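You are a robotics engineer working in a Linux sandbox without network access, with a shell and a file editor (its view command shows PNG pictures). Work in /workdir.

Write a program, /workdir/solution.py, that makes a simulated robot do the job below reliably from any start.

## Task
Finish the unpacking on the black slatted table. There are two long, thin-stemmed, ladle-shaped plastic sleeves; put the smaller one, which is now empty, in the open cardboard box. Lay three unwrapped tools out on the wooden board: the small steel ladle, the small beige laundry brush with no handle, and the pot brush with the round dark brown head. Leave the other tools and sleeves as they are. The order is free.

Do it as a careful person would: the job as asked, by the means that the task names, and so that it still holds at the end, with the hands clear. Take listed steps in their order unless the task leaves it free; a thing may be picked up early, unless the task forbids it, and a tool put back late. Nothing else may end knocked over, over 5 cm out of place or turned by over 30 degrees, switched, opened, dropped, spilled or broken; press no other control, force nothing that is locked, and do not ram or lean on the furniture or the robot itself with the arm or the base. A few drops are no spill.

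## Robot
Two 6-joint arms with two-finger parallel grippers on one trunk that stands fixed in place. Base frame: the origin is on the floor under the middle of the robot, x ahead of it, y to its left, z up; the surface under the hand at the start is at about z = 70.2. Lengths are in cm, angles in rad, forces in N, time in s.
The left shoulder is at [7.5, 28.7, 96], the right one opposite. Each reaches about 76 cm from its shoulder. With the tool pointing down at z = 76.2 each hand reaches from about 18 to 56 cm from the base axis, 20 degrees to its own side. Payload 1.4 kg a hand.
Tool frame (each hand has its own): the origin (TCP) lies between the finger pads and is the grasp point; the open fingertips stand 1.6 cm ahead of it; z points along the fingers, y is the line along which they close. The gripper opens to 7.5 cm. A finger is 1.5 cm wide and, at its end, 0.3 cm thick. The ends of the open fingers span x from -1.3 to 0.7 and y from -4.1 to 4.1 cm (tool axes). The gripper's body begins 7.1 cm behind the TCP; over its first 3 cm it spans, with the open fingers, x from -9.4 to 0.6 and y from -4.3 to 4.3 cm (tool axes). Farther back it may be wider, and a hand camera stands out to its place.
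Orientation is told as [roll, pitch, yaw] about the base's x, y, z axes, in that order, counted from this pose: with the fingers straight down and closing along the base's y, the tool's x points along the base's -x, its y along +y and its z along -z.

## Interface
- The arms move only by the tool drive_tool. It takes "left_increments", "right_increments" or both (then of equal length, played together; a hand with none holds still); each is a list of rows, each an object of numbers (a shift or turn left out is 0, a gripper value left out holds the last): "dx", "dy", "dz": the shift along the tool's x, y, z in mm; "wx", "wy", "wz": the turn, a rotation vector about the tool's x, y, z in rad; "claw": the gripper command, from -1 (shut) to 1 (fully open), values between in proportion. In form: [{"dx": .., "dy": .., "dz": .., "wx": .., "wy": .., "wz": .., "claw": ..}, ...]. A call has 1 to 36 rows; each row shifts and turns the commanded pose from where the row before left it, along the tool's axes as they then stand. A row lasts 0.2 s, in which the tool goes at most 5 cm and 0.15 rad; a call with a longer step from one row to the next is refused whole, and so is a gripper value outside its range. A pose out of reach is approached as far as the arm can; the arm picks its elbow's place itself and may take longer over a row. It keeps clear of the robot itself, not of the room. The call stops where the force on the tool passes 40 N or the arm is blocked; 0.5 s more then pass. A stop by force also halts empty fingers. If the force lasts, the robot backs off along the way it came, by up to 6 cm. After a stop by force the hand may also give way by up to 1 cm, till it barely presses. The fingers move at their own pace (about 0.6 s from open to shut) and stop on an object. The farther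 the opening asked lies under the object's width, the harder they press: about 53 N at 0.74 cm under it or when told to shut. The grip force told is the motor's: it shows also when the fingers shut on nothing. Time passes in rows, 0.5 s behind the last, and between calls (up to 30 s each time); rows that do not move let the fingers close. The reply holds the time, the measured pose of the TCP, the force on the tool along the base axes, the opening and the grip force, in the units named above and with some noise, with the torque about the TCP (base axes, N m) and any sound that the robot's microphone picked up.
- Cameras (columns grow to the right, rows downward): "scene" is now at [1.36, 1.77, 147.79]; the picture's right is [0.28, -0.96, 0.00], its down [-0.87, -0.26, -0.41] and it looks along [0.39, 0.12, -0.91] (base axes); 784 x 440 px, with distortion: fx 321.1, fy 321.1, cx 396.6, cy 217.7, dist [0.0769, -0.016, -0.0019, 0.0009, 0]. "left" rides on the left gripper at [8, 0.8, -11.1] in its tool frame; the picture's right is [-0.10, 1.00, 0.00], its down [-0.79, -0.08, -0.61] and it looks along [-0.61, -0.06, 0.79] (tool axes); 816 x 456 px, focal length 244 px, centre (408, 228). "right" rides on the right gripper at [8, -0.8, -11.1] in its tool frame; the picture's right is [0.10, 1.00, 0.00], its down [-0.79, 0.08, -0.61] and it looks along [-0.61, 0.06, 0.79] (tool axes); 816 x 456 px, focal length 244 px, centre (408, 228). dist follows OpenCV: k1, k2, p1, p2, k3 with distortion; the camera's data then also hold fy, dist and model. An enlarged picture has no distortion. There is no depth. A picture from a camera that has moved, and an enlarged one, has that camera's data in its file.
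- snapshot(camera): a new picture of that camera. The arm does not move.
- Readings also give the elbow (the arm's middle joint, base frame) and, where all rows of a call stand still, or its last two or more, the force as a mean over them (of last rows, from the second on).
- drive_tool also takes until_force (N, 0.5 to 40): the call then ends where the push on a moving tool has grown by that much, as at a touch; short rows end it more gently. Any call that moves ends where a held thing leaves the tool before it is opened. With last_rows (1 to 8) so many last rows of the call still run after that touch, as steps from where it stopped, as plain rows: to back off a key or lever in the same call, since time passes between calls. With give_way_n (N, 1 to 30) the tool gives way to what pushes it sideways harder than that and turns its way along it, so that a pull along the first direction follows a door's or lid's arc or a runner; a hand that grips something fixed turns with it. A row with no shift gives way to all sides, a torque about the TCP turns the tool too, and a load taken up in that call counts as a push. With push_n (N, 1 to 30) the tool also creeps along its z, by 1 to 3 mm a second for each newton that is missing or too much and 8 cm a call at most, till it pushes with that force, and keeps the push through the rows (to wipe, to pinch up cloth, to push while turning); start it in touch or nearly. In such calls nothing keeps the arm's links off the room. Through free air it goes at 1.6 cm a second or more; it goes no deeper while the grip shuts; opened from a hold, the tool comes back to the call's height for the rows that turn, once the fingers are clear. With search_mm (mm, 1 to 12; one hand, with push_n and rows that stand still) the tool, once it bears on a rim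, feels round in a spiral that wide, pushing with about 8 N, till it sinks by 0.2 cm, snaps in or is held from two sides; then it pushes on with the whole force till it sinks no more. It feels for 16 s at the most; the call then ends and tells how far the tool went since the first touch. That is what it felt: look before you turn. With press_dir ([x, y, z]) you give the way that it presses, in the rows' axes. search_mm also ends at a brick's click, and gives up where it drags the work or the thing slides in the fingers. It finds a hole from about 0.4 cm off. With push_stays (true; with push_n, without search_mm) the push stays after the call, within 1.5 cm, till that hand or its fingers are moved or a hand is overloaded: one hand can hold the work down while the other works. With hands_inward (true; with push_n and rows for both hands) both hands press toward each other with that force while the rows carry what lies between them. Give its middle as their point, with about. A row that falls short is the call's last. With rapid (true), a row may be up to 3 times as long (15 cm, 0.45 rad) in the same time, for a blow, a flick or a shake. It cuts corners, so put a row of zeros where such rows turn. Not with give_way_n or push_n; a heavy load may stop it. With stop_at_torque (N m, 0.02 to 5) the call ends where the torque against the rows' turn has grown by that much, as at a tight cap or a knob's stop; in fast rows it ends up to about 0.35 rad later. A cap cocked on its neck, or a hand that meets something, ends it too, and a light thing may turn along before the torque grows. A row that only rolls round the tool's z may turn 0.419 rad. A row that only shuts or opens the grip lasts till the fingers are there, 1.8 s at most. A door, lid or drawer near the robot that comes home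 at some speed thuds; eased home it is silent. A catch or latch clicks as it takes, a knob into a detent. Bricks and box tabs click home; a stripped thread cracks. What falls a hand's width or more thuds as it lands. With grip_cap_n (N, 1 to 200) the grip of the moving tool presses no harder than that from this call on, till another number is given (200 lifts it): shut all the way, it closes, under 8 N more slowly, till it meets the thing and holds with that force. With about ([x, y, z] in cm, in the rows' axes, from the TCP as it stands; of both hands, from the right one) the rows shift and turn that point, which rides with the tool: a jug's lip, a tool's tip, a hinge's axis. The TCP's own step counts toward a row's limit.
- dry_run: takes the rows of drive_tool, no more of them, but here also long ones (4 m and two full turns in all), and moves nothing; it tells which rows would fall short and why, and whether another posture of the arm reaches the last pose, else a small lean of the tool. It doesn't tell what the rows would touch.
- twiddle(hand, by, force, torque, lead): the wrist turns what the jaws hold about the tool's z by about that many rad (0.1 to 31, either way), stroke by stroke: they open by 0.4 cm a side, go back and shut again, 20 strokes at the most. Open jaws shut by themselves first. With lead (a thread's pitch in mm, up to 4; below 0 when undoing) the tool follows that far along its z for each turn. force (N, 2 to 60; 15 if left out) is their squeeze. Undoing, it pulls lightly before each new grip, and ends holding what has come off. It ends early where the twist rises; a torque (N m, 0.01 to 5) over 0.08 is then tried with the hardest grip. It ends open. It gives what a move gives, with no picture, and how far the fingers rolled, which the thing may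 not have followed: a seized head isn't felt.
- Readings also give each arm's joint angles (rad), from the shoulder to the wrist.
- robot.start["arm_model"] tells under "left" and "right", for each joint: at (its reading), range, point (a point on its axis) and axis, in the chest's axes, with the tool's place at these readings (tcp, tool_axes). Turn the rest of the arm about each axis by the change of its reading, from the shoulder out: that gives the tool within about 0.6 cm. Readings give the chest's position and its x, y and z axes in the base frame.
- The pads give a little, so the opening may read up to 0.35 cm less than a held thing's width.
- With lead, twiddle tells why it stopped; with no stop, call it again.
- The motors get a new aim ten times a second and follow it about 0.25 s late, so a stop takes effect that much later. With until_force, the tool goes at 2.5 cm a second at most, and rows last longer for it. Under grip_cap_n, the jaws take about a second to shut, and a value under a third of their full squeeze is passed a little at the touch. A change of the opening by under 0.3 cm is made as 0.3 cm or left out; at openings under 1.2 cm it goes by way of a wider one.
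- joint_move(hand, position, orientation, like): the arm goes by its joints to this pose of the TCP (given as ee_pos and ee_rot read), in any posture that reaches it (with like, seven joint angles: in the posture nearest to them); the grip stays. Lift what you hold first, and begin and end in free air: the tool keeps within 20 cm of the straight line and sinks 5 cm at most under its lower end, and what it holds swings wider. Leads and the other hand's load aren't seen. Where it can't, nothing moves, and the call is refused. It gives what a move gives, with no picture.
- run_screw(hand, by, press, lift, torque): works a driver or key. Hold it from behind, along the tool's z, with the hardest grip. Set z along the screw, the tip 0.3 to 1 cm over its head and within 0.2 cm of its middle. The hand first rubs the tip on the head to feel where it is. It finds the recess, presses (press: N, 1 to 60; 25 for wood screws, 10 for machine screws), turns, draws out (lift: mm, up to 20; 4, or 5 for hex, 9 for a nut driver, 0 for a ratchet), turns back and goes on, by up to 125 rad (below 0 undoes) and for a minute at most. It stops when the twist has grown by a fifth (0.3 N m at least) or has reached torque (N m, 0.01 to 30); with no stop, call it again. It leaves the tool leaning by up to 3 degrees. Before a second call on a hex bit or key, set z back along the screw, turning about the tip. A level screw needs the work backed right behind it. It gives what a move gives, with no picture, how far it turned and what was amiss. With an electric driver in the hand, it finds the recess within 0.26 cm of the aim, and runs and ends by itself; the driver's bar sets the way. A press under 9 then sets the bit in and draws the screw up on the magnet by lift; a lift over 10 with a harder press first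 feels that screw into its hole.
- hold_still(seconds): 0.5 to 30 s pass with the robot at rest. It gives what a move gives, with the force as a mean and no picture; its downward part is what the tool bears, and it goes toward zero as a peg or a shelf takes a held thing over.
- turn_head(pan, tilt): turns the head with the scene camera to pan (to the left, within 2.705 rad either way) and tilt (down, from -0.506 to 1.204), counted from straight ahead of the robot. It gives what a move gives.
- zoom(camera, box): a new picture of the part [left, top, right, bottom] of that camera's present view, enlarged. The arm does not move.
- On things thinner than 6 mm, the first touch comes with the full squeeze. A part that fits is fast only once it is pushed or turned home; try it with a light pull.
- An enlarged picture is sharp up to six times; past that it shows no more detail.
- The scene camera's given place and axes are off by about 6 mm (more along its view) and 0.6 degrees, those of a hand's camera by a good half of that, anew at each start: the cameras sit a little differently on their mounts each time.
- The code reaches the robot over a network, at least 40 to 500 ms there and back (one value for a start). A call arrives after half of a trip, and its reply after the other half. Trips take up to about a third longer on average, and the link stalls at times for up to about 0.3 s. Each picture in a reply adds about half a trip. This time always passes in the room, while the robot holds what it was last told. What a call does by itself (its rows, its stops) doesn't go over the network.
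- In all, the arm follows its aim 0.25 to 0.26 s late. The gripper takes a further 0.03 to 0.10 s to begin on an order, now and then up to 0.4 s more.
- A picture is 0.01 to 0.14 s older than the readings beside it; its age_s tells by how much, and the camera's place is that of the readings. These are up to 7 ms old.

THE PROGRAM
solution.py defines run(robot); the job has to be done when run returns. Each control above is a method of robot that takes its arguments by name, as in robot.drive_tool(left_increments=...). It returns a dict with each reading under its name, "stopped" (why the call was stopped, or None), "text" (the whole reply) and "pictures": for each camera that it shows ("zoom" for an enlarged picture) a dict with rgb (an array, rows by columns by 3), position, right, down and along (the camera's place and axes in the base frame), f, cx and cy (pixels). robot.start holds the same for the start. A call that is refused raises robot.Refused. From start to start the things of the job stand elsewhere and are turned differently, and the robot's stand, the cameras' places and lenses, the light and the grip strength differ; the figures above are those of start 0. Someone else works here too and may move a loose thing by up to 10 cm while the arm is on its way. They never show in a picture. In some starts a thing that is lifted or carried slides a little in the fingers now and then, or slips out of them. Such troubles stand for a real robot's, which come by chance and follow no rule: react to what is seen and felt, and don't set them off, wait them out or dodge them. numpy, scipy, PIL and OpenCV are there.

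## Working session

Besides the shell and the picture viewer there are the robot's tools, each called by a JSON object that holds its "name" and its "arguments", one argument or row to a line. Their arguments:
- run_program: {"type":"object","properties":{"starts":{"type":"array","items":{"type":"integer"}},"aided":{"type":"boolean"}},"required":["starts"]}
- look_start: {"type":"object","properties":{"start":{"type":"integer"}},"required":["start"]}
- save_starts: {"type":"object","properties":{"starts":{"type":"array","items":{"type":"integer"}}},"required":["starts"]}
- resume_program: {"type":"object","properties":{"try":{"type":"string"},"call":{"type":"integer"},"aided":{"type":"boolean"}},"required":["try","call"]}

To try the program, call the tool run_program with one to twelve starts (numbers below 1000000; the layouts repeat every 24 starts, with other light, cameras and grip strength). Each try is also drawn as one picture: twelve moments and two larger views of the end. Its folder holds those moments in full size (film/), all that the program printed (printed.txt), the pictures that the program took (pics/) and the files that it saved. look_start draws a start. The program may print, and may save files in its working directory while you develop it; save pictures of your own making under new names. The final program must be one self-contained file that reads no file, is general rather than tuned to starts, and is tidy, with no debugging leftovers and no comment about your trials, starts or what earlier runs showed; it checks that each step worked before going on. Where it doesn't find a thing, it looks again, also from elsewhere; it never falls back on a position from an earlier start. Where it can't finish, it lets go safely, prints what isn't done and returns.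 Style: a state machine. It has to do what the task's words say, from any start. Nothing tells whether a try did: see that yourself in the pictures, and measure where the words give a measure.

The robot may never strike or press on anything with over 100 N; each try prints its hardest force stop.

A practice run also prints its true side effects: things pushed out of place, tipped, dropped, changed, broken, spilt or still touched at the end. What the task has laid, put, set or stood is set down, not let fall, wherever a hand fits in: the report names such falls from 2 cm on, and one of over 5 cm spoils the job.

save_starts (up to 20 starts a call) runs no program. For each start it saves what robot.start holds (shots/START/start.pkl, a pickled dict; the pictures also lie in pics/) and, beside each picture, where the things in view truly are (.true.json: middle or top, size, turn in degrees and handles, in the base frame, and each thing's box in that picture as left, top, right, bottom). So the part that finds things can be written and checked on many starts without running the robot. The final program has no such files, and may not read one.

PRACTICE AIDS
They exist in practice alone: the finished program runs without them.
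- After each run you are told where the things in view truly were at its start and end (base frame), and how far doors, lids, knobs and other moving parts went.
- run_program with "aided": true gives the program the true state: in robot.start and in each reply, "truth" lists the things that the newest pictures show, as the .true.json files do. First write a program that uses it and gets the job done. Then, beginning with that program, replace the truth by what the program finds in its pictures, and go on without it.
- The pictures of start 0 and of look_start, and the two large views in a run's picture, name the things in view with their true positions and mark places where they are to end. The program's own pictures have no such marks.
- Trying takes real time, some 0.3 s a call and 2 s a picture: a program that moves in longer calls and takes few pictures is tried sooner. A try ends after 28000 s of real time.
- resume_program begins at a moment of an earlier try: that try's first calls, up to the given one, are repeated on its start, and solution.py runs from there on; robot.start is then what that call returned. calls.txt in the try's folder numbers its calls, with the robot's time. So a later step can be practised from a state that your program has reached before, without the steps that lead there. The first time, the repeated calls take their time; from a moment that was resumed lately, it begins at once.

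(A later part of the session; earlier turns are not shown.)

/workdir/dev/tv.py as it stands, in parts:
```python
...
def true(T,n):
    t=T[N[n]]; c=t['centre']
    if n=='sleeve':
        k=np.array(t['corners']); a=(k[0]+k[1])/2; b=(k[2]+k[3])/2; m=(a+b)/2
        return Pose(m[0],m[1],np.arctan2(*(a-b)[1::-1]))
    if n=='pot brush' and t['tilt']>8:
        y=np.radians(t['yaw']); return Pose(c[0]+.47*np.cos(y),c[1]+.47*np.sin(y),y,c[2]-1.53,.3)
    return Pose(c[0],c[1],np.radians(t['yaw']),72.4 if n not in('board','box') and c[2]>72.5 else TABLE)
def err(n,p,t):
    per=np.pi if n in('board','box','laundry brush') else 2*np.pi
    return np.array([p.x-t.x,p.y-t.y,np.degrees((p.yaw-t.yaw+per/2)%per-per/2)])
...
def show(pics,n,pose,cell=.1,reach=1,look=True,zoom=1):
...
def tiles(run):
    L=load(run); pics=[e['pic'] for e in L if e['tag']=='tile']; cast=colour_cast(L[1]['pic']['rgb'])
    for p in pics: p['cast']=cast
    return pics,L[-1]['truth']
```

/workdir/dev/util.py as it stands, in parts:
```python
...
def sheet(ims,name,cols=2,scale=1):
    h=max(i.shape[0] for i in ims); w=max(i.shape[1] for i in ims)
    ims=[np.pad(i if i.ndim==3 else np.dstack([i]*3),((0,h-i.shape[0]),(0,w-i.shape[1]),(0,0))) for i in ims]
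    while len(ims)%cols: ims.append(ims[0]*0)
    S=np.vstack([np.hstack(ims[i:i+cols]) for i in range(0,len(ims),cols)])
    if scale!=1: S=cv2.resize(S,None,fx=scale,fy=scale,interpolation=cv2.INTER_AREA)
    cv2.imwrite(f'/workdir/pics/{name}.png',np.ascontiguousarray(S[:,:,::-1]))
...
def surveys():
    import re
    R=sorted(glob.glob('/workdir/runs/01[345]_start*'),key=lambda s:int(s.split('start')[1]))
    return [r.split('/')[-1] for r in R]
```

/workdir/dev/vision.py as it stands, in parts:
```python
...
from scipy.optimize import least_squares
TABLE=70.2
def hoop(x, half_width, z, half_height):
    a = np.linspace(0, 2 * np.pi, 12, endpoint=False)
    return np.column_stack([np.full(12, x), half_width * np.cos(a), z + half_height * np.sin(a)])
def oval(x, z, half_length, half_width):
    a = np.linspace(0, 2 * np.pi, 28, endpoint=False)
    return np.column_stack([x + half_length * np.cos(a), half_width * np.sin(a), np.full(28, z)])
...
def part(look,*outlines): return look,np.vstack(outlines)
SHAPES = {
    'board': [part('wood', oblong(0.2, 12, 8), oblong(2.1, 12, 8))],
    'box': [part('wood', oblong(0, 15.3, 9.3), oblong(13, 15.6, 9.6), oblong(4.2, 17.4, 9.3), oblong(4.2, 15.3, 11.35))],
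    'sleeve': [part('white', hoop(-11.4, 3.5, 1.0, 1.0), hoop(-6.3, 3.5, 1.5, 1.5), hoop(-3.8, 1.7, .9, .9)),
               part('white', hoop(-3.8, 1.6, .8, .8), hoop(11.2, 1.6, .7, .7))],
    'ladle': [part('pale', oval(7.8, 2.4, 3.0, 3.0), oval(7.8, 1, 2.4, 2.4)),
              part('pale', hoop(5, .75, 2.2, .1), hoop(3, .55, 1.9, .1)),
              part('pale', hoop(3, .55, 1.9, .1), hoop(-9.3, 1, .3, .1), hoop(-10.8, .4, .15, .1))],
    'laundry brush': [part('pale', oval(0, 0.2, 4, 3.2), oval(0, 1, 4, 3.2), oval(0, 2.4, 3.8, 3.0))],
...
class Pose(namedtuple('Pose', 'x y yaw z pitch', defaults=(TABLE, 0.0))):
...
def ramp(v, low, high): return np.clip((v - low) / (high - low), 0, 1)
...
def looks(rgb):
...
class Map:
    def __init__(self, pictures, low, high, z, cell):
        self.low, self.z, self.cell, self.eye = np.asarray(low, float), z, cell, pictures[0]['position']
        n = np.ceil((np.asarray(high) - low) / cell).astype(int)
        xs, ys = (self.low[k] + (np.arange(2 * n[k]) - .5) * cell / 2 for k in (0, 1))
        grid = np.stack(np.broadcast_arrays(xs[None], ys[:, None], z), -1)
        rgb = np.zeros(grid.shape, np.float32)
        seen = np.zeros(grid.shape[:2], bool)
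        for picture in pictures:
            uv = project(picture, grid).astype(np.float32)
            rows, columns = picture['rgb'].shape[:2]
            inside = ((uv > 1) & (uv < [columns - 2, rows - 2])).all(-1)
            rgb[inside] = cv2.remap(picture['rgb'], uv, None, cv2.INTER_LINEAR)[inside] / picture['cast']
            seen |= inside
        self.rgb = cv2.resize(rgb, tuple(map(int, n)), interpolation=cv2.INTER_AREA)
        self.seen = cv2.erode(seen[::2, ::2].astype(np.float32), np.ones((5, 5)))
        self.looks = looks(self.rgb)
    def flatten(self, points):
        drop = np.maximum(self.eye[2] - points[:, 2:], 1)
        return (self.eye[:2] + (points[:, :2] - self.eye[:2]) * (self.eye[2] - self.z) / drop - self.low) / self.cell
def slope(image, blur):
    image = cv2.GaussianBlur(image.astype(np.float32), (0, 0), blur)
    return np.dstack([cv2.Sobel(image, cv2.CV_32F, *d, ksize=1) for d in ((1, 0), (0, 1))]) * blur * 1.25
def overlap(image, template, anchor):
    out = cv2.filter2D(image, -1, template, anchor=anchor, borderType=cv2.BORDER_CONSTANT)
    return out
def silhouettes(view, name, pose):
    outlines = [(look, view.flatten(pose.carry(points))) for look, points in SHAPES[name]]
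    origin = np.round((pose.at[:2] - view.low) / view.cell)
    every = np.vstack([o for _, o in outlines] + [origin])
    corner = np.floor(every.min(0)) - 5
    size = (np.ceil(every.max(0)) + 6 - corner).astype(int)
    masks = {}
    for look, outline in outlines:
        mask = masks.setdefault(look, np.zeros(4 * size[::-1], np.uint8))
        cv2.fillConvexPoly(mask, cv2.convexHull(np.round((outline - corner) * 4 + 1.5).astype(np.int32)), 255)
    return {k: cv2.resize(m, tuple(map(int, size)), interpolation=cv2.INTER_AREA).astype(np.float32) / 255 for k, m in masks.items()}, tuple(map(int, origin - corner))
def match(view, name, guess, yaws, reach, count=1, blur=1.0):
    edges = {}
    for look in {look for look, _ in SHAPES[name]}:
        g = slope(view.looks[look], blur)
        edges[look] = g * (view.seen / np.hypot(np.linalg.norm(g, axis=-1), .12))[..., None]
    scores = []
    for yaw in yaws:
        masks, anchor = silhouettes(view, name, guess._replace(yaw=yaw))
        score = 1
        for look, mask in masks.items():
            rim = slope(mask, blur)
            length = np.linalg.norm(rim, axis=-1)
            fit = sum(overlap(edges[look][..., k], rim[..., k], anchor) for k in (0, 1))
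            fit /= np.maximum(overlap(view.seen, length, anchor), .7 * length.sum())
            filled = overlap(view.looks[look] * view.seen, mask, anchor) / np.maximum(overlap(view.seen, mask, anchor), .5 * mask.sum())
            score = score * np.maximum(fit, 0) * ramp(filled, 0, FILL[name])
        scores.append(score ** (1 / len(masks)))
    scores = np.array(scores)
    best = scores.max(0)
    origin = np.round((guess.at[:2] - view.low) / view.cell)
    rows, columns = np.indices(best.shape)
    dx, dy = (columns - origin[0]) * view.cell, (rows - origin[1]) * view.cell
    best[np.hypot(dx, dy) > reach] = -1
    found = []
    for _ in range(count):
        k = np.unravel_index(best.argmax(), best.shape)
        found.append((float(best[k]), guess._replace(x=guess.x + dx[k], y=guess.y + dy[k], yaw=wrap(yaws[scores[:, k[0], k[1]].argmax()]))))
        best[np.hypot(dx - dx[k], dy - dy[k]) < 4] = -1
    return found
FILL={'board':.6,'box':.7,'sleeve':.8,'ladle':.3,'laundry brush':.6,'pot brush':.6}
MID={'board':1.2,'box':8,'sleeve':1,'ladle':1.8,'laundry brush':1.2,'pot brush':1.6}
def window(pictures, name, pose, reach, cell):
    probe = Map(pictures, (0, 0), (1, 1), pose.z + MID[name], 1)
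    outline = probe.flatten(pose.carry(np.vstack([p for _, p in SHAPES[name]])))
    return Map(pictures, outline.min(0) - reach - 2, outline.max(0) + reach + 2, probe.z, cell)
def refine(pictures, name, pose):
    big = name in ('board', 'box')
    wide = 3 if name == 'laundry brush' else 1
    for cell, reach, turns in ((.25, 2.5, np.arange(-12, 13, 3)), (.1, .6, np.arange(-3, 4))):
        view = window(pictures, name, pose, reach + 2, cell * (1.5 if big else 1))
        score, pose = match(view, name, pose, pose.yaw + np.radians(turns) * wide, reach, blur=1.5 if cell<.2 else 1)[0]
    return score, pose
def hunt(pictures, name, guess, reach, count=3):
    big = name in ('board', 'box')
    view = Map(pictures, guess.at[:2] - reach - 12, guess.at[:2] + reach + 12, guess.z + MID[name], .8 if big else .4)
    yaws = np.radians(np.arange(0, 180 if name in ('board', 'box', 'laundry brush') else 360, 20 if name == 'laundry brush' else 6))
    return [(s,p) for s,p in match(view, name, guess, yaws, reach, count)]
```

{"name": "run_program", "arguments": {
  "starts": [0],
  "aided": true
}}

```text
start 0: the program ran to its end; ended at 4 s after 13 calls; force stops 0; side effects: none; picture: runs/016_start0/film.png
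truly, at the start (base frame, cm): sauce ladle sleeve middle [59.9, -3.5, 70.9]; dispatch carton middle [34.7, 16.8, 76.7], turned -90.0 degrees; sauce ladle middle [28.4, -12.7, 70.6], turned -1.0 degrees; wooden board middle [40.0, -28.0, 71.3], turned 0.0 degrees; laundry brush middle [61.0, -27.5, 71.4], turned -155.0 degrees; coir pot brush middle [77.7, 27.1, 74.6], turned 16.0 degrees; paper cup middle [55.5, -40.0, 75.8], turned -90.0 degrees
truly, at the end (base frame, cm): sauce ladle sleeve middle [59.9, -3.5, 70.9]; dispatch carton middle [34.7, 16.8, 76.7], turned -90.0 degrees; sauce ladle middle [28.4, -12.7, 70.6], turned -1.0 degrees; wooden board middle [40.0, -28.0, 71.3], turned 0.0 degrees; laundry brush middle [61.0, -27.5, 71.4], turned -155.0 degrees; coir pot brush middle [77.7, 27.1, 74.6], turned 16.0 degrees; paper cup middle [55.5, -40.0, 75.8], turned -90.0 degrees
[14, -10, 73] [0. 0. 0.] right hand would fall short: row 2 (row 2: the arm would meet the robot's body; short by 12.7 cm and 0.0 rad; no clear posture reaches the last pose f
[14, -10, 78] [0. 0. 0.] right hand would fall short: row 2 (row 2: the arm would meet the robot's body; short by 3.2 cm and 0.0 rad; no clear posture reaches the last pose fr
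[14, -10, 82] [0. 0. 0.] right hand would fall short: row 2 (row 2: the arm would meet the robot's body; short by 3.1 cm and 0.0 rad; no clear posture reaches the last pose fr
[14, -10, 86] [0. 0. 0.] right hand would fall short: row 2 (row 2: the arm would meet the robot's body; short by 3.2 cm and 0.0 rad; no clear posture reaches the last pose fr
[14, -10, 92] [0. 0. 0.] every row is in reach
[14, -10, 97] [0. 0. 0.] every row is in reach
[16, -10, 73] [ 0.  -0.5  0. ] right hand would fall short: row 2 (row 2: the arm would meet the robot's body; short by 15.1 cm and 0.0 rad; no clear posture reaches the last pose f
[16, -10, 85] [ 0.  -0.5  0. ] right hand would fall short: row 2 (row 2: the arm would meet the robot's body; short by 1.7 cm and 0.0 rad; no clear posture reaches the last pose fr
[14, -10, 73] [0.  0.  1.2] right hand would fall short: row 2 (row 2: the arm would meet the robot's body; short by 8.1 cm and 0.0 rad; no clear posture reaches the last pose fr
[14, -10, 85] [0.  0.  1.2] right hand would fall short: row 2 (row 2: the arm would meet the robot's body; short by 6.7 cm and 0.0 rad; no clear posture reaches the last pose fr
[18, -30, 74] [0. 0. 0.] right hand would fall short: row 2 (row 2: the arm would meet the robot's body; short by 8.4 cm and 0.0 rad; no clear posture reaches the last pose fr
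[18, -30, 86] [0. 0. 0.] right hand would fall short: row 2 (row 2: the arm would meet the robot's body; short by 4.8 cm and 0.0 rad; no clear posture reaches the last pose fr
```

```bash
cd /workdir/dev; python - <<'E'
s=open('vision.py').read()
s=s.replace("""            'dark':""","""            'steel': ramp(np.log(v + 8), np.log(24), np.log(110)) * ramp(np.ptp(rgb, axis=-1) / (v + 12), .30, .17),
            'dark':""")
s=s.replace("""    'ladle': [part('pale', oval(7.8, 2.4, 3.0, 3.0), oval(7.8, 1, 2.4, 2.4)),
              part('pale', hoop(5, .75, 2.2, .1), hoop(3, .55, 1.9, .1)),
              part('pale',""","""    'ladle': [part('steel', oval(7.8, 2.4, 3.05, 3.05), oval(7.8, 1, 2.4, 2.4)),
              part('steel', hoop(5, .75, 2.2, .1), hoop(3, .55, 1.9, .1)),
              part('steel',""")
s=s.replace("""        self.rgb = cv2.resize(""","""        if self.eye[2] > PLATE[2]:
            crossing = self.eye + (grid - self.eye) * (self.eye[2] - PLATE[2]) / (self.eye[2] - z)
            seen &= (abs(crossing[..., :2]) > np.add(PLATE[:2], .5)).any(-1)
        self.rgb = cv2.resize(""")
s=s.replace("TABLE=70.2","TABLE=70.2\nPLATE=(16,42,86.5)")
s=s.replace("""        self.looks = looks(self.rgb)
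""","""        self.looks = looks(self.rgb)
        self.looks['steel'] = cv2.morphologyEx(self.looks['steel'], cv2.MORPH_CLOSE, np.ones((1 + 2 * int(.26 / cell),) * 2))
""")
s=s.replace("""            score = score * np.maximum(fit, 0) * ramp(filled, 0, FILL[name])
""","""            score = score * np.maximum(fit, 0) * ramp(filled, 0, FILL[name])
            if name in ('ladle','laundry brush'):
                ring = cv2.dilate(mask, np.ones((2 * int(1.6 / view.cell) + 1,) * 2)) - cv2.dilate(mask, np.ones((3, 3)))
                score *= ramp(overlap(view.busy, ring, anchor) / ring.sum(), 1.0, .25)
""")
s=s.replace("""    def flatten(""","""        self.busy = ramp(self.rgb.max(-1), 45, 100) * (1 - self.looks['wood']) * self.seen
    def flatten(""")
s=s.replace("""    corner = np.floor(every.min(0)) - 5
    size = (np.ceil(every.max(0)) + 6 - corner).astype(int)""","""    pad = 5 + int(1 / view.cell)
    corner = np.floor(every.min(0)) - pad
    size = (np.ceil(every.max(0)) + pad - corner).astype(int)""")
s=s.replace("'ladle':.3","'ladle':.45")
open('vision.py','w').write(s)
E
time python tv.py "ladle,laundry brush"
```

```text
0  |0.65 0.52  1.6 -0.7   0|0.90 0.50  2.5 -1.1   7 4s
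2  |0.49 0.48 -2.2  0.2   7|0.87 0.51 -0.4  0.7  -1 4s
3  |0.66 0.46  0.7  1.0  -1|0.90 0.51  1.2  1.1   0 4s
4  |0.78 0.48 -0.7  1.2   0|0.72 0.58 -1.1  1.3   4 4s
5  |0.69 0.51 -0.1 -0.6   1|0.83 0.53  0.6 -0.8   3 4s
6  |0.68 0.49  1.8 -0.9  -1|0.87 0.49  2.5 -1.8  -6 4s
7  |0.74 0.50  0.3  0.0  -1|0.87 0.48  0.8 -1.0  -4 4s
8  |0.72 0.55 -0.2 -0.8   0|0.84 0.56  0.4 -1.2  -3 4s
9  |0.47 0.47 29.2 -7.5   7|0.86 0.55 -0.1 -0.2  -1 3s
10 |0.72 0.53 -0.2  0.3   1|0.85 0.53  0.2  0.4  -2 4s
11 |0.69 0.45  0.0  0.9  -0|0.89 0.53  0.5  0.6   1 4s
12 |0.71 0.48 -0.9  1.1   2|0.83 0.51 -1.4  1.1   2 3s
13 |0.68 0.54 -0.5 -0.1  -1|0.87 0.52 -0.3  0.0  -3 3s
14 |0.51 0.41 40.0 21.7  35|0.89 0.54  0.1 -0.2  -4 4s
15 |0.63 0.50 -1.7  1.2   0|0.76 0.54 -2.5  1.4  -6 4s
17 |0.70 0.49  0.0 -0.4   0|0.88 0.44  1.0 -1.1   2 4s
18 |0.67 0.45 -0.2 -0.1   0|0.82 0.52 -0.5 -0.2   0 4s
19 |0.64 0.46  0.1  0.1   1|0.86 0.52  1.1 -0.1  -1 4s
20 |0.75 0.43 -1.3  0.8  -0|0.85 0.52 -0.5  0.1  -8 4s
21 |0.72 0.51 -0.3  0.8  -1|0.82 0.53 -0.3  0.3  -7 4s
22 |0.69 0.52 -0.5  1.5   1|0.88 0.50 -0.3  1.7   5 4s
23 |0.67 0.51  1.4 -0.4   0|0.90 0.52  2.3  0.0  -4 4s
real	1m21.116s
user	1m19.984s
sys	0m1.752s
```

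```bash
cd /workdir/dev; python - <<'E'
from tv import *
ims=[]
for run in surveys():
    if run.split('start')[1] not in '2 9 14 23'.split(): continue
    pics,T=tiles(run); t=true(T,'ladle'); s,p=refine(pics,'ladle',t); print(run,round(s,2),err('ladle',p,t).round(1))
    ims.append(show(pics,'ladle',p,reach=0,cell=.07))
    c=hunt(pics,'ladle',Pose(50,-5,0),48,8); print([(round(s,2),err('ladle',p,t).round().tolist()) for s,p in c])
sheet(ims,'a',4,1)
E
```

```text
014_start2 0.49 [-2.1  0.2  7. ]
[(0.71, [-1.0, 1.0, 0.0]), (0.63, [41.0, 28.0, 0.0]), (0.61, [48.0, 28.0, -174.0]), (0.57, [6.0, 11.0, -180.0]), (0.57, [36.0, -12.0, 0.0]), (0.56, [18.0, 6.0, -180.0]), (0.53, [-5.0, 1.0, 0.0]), (0.52, [6.0, 0.0, -180.0])]
014_start9 0.53 [ 0.1  0.  -1. ]
[(0.6, [29.0, -7.0, 9.0]), (0.59, [44.0, 26.0, -165.0]), (0.58, [33.0, 25.0, 9.0]), (0.54, [0.0, -0.0, 3.0]), (0.53, [38.0, 26.0, 9.0]), (0.51, [18.0, 3.0, -171.0]), (0.51, [48.0, 26.0, -165.0]), (0.5, [12.0, 3.0, -171.0])]
014_start14 0.5 [-0.2 -0.2  1. ]
[(0.63, [40.0, 22.0, 37.0]), (0.58, [50.0, 22.0, -143.0]), (0.54, [54.0, 23.0, -143.0]), (0.52, [46.0, 22.0, -143.0]), (0.5, [41.0, -17.0, 31.0]), (0.5, [26.0, -0.0, -149.0]), (0.49, [5.0, -3.0, -179.0]), (0.49, [20.0, -0.0, -149.0])]
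015_start23 0.67 [ 1.4 -0.4  0. ]
[(0.69, [42.0, 25.0, 5.0]), (0.63, [-0.0, -0.0, -1.0]), (0.63, [52.0, -8.0, -1.0]), (0.59, [51.0, 26.0, -169.0]), (0.58, [36.0, -8.0, 179.0]), (0.55, [56.0, 26.0, -175.0]), (0.53, [46.0, 26.0, 5.0]), (0.52, [21.0, 3.0, 179.0])]
```

View /workdir/pics/a.png

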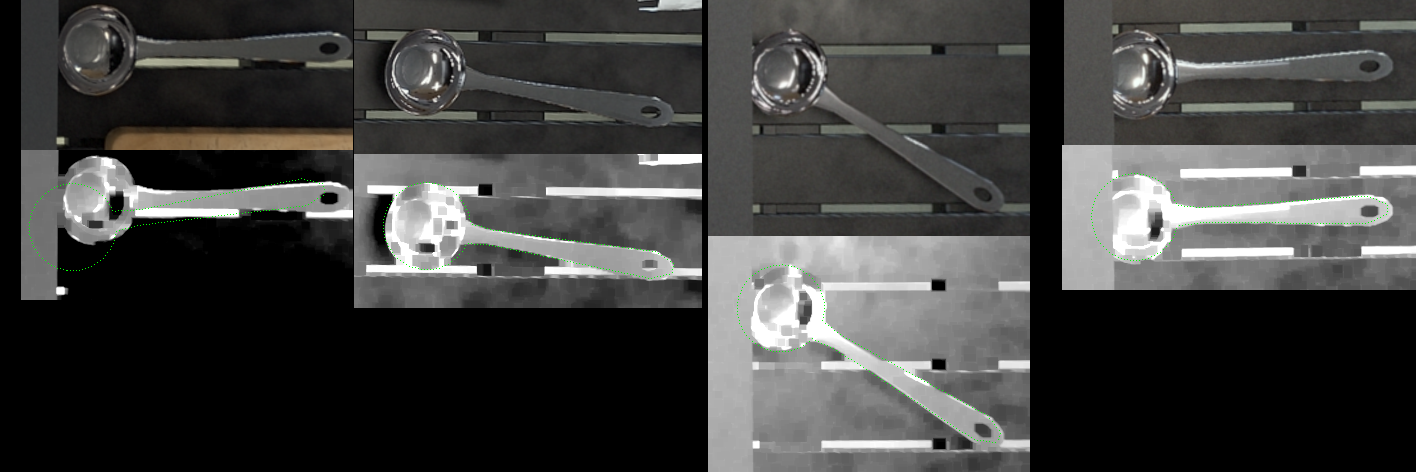

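```bash
cd /workdir/dev; python - <<'E'
s=open('vision.py').read()
a=s.index("def match("); b=s.index("    scores = np.array(scores)")
s=s[:a]+'''def match(view, name, guess, yaws, reach, count=1, blur=1.0):
    edges = {look: view.edges(look, blur) for look, _ in SHAPES[name]}
    scores = []
    for yaw in yaws:
        masks, anchor = silhouettes(view, name, guess._replace(yaw=yaw))
        score = 1
        for look, mask in masks.items():
            if look == 'rings':
                depth = cv2.distanceTransform((mask > .3).astype(np.uint8), cv2.DIST_L2, 5) * view.cell
                rim = slope(ramp(depth, 0, 1.3), blur)
            else:
                rim = slope(mask, blur)
            length = abs(rim)
            if look in ('rings', 'lines'):
                rim = rim * rim / (length + 1e-6)
            fit = overlap(edges[look].real, rim.real, anchor) + overlap(edges[look].imag, rim.imag, anchor)
            fit /= np.maximum(overlap(view.seen, length, anchor), .7 * length.sum())
            score = score * np.maximum(fit, 0)
            if look in view.looks:
                filled = overlap(view.looks[look] * view.seen, mask, anchor) / np.maximum(overlap(view.seen, mask, anchor), .5 * mask.sum())
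                score *= ramp(filled, 0, FILL[name])
        scores.append(score ** (1 / len(masks)))
'''+s[b:]
s=s.replace("""    return np.dstack([cv2.Sobel(image, cv2.CV_32F, *d, ksize=1) for d in ((1, 0), (0, 1))]) * blur * 1.25""","""    return (cv2.Scharr(image, -1, 1, 0) + 1j * cv2.Scharr(image, -1, 0, 1)) * np.float32(blur / 12.8)""")
s=s.replace("""    'ladle': [part('steel', oval(7.8, 2.4, 3.05, 3.05), oval(7.8, 1, 2.4, 2.4)),
              part('steel', hoop(5, .75, 2.2, .1), hoop(3, .55, 1.9, .1)),
              part('steel',""","""    'ladle': [part('rings', oval(7.8, 2.4, 3.05, 3.05)),
              part('lines', hoop(5, .75, 2.2, .1), hoop(3, .55, 1.9, .1)),
              part('lines',""")
import re
s=re.sub(r".*'steel'.*\n","",s)
s=re.sub(r".*self.busy.*\n","        self.fine = rgb\n",s)
s=s.replace("    def flatten(","""    def edges(self, look, blur):
        if look in self.looks:
            g = slope(self.looks[look], blur)
            return g * self.seen / np.hypot(abs(g), .12)
        g = slope(np.log(self.fine.max(-1) + 12), .6)
        size = self.seen.shape[::-1]
        a, b, energy = (cv2.GaussianBlur(cv2.resize(k, size, interpolation=cv2.INTER_AREA), (0, 0), .6 * blur) for k in ((g * g).real, (g * g).imag, abs(g) ** 2))
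        return (a + 1j * b) * self.seen / (energy + EPS[look] ** 2)
    def flatten(""")
s=s.replace("FILL={","EPS={'rings':.1,'lines':.035}\nFILL={")
s=s.replace("""    pad = 5 + int(1 / view.cell)
""","    pad = 5\n")
open('vision.py','w').write(s)
E
time python tv.py "ladle"
```

```text
0  |0.63 0.33  0.8 -0.6   0 3s
2  |0.64 0.33 -0.5  1.0  -1 3s
3  |0.58 0.45  0.3  1.1  -1 3s
4  |0.64 0.43 -0.8  1.3  -0 3s
5  |0.64 0.44 -0.2 -0.7   1 3s
6  |0.58 0.31  1.3 -1.0  -1 3s
7  |0.63 0.53  0.1  0.1  -1 3s
8  |0.64 0.46 -0.4 -0.8   0 3s
9  |0.65 0.32 -0.0 -0.0  -1 3s
10 |0.71 0.55 -0.4  0.3   1 3s
11 |0.63 0.43 -0.7  1.1  -0 3s
12 |0.65 0.28 -1.0  1.0   1 3s
13 |0.52 0.35 -0.8 -0.2  -1 3s
14 |0.35 0.32 22.7 11.1 -151 3s
15 |0.43 0.27 13.2 -0.4 -143 3s
17 |0.60 0.43 -0.0 -0.5   0 3s
18 |0.58 0.29 -0.3 -0.2   0 3s
19 |0.58 0.46  0.4  0.1   0 3s
20 |0.64 0.53 -1.0  0.7  -1 3s
21 |0.59 0.46 -0.4  0.8  -1 3s
22 |0.60 0.46 -0.6  1.5   0 3s
23 |0.55 0.30  1.4 -0.5   0 3s
real	1m5.065s
user	1m5.289s
sys	0m0.203s
```

```bash
cd /workdir/dev; python - <<'E'
from tv import *
ims=[]
for run in surveys():
    if run.split('start')[1] not in '7 13 14 15 20 10'.split(): continue
    pics,T=tiles(run); t=true(T,'ladle'); s,p=refine(pics,'ladle',t); print(run,round(s,2),err('ladle',p,t).round(1))
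    c=hunt(pics,'ladle',Pose(50,-5,0),48,4); print([(round(s,2),round(refine(pics,'ladle',p)[0],2),err('ladle',p,t).round().tolist()) for s,p in c])
    for cell in(.1,.4):
        v=window(pics,'ladle',t,0,cell); e=v.edges('lines',1.5 if cell<.2 else 1)
        hsv=np.dstack([(np.angle(e)/np.pi*90)%180,np.full(e.shape,255),np.clip(abs(e)*255,0,255)]).astype(np.uint8)
        ims.append(cv2.resize(cv2.cvtColor(hsv,cv2.COLOR_HSV2RGB)[::-1],None,fx=cell*10,fy=cell*10,interpolation=0))
    ims.append(show(pics,'ladle',p,reach=0,look=False))
sheet(ims,'a',6,1)
E
```

```text
014_start7 0.62 [0.1 0.  0. ]
[(0.58, 0.63, [0.0, 0.0, -3.0]), (0.53, 0.53, [16.0, -2.0, 177.0]), (0.44, 0.3, [28.0, 8.0, 9.0]), (0.43, 0.23, [37.0, 5.0, -9.0])]
013_start10 0.71 [-0.5  0.3  1. ]
[(0.62, 0.71, [-0.0, 0.0, -1.0]), (0.51, 0.55, [15.0, -3.0, -157.0]), (0.46, 0.26, [33.0, 11.0, 11.0]), (0.45, 0.28, [39.0, 15.0, -151.0])]
014_start13 0.52 [-0.8 -0.2 -1. ]
[(0.5, 0.35, [27.0, 11.0, -9.0]), (0.48, 0.52, [-1.0, -0.0, 3.0]), (0.47, 0.34, [29.0, 37.0, -21.0]), (0.46, 0.5, [15.0, 0.0, 165.0])]
014_start14 0.59 [-0.1 -0.4  1. ]
[(0.48, 0.35, [23.0, 11.0, -149.0]), (0.46, 0.32, [38.0, 20.0, 43.0]), (0.46, 0.27, [38.0, 12.0, 37.0]), (0.46, 0.25, [32.0, 8.0, -161.0])]
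015_start15 0.54 [-1.8  1.2  0. ]
[(0.48, 0.43, [13.0, -1.0, -142.0]), (0.46, 0.23, [34.0, 8.0, 14.0]), (0.45, 0.27, [34.0, 4.0, 38.0]), (0.45, 0.54, [-2.0, 1.0, -4.0])]
015_start20 0.64 [-1.1  0.8 -1. ]
[(0.62, 0.64, [-1.0, 1.0, -4.0]), (0.54, 0.53, [15.0, -1.0, -172.0]), (0.45, 0.25, [36.0, 6.0, -4.0]), (0.44, 0.32, [64.0, 19.0, -4.0])]
```

View /workdir/pics/a.png

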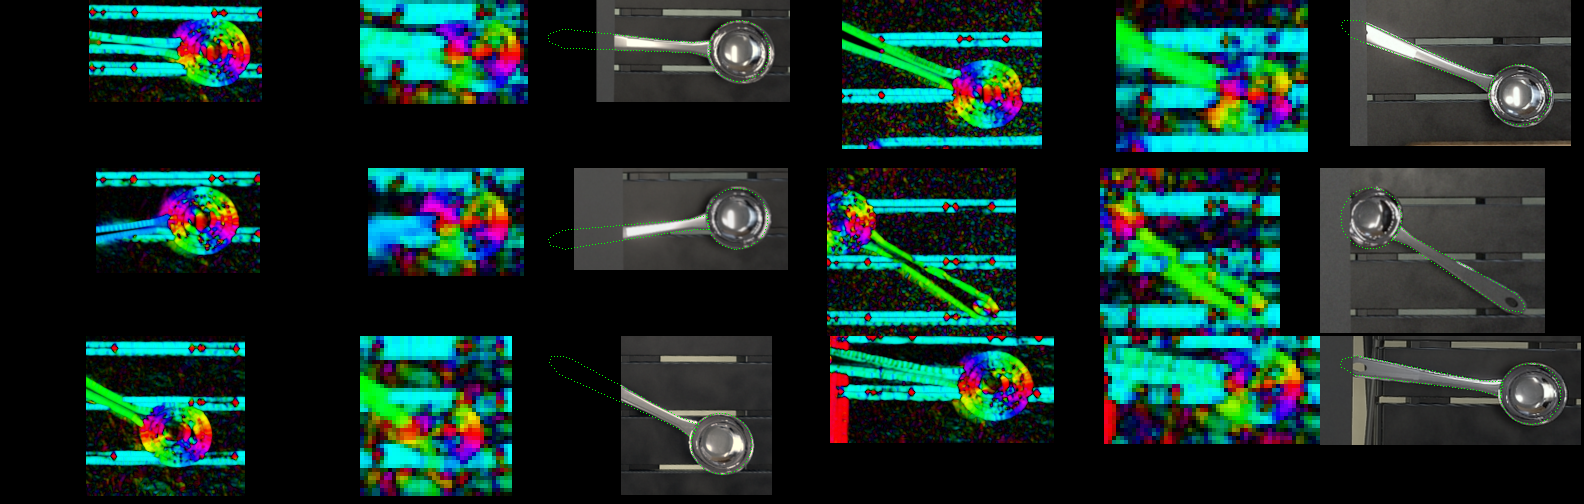

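```bash
cd /workdir/dev; python - <<'E'
s=open('vision.py').read()
s=s.replace(".7 * length.sum())","(.45 if look == 'lines' else .7) * length.sum())")
s=s.replace("np.ones((5, 5)))","np.ones((3, 3)))")
s=s.replace(".8 if big else .4)",".8 if big else .28 if name == 'ladle' else .4)")
s=s.replace("def hunt(pictures, name, guess, reach, count=3)","def hunt(pictures, name, guess, reach, count=4)")
open('vision.py','w').write(s)
E
time python tv.py "ladle"
```

```text
0  |0.63 0.37  0.8 -0.6   1 5s
2  |0.64 0.35 -0.5  1.0  -1 5s
3  |0.65 0.45  0.3  1.1  -0 5s
4  |0.64 0.43 -0.8  1.3  -1 5s
5  |0.64 0.44 -0.3 -0.7   1 5s
6  |0.60 0.30  1.3 -1.1   0 5s
7  |0.69 0.53  0.0  0.0  -0 5s
8  |0.64 0.46 -0.4 -0.8   0 5s
9  |0.65 0.32  0.0 -0.1  -1 4s
10 |0.71 0.55 -0.6  0.4   1 5s
11 |0.63 0.43 -0.6  1.1  -0 5s
12 |0.65 0.34 -1.0  1.0   1 4s
13 |0.63 0.50 -0.8 -0.2   0 4s
14 |0.59 0.35 -0.1 -0.4   1 5s
15 |0.67 0.43 -1.9  1.3   0 5s
17 |0.60 0.43 -0.1 -0.5   0 5s
18 |0.59 0.38 -0.2 -0.2   0 5s
19 |0.63 0.46  0.3  0.1   0 5s
20 |0.64 0.53 -1.1  0.7  -1 5s
21 |0.67 0.47 -0.5  0.8  -1 5s
22 |0.60 0.46 -0.5  1.4   0 5s
23 |0.55 0.31  1.4 -0.5   0 5s
real	1m43.939s
user	1m42.961s
sys	0m1.596s
```

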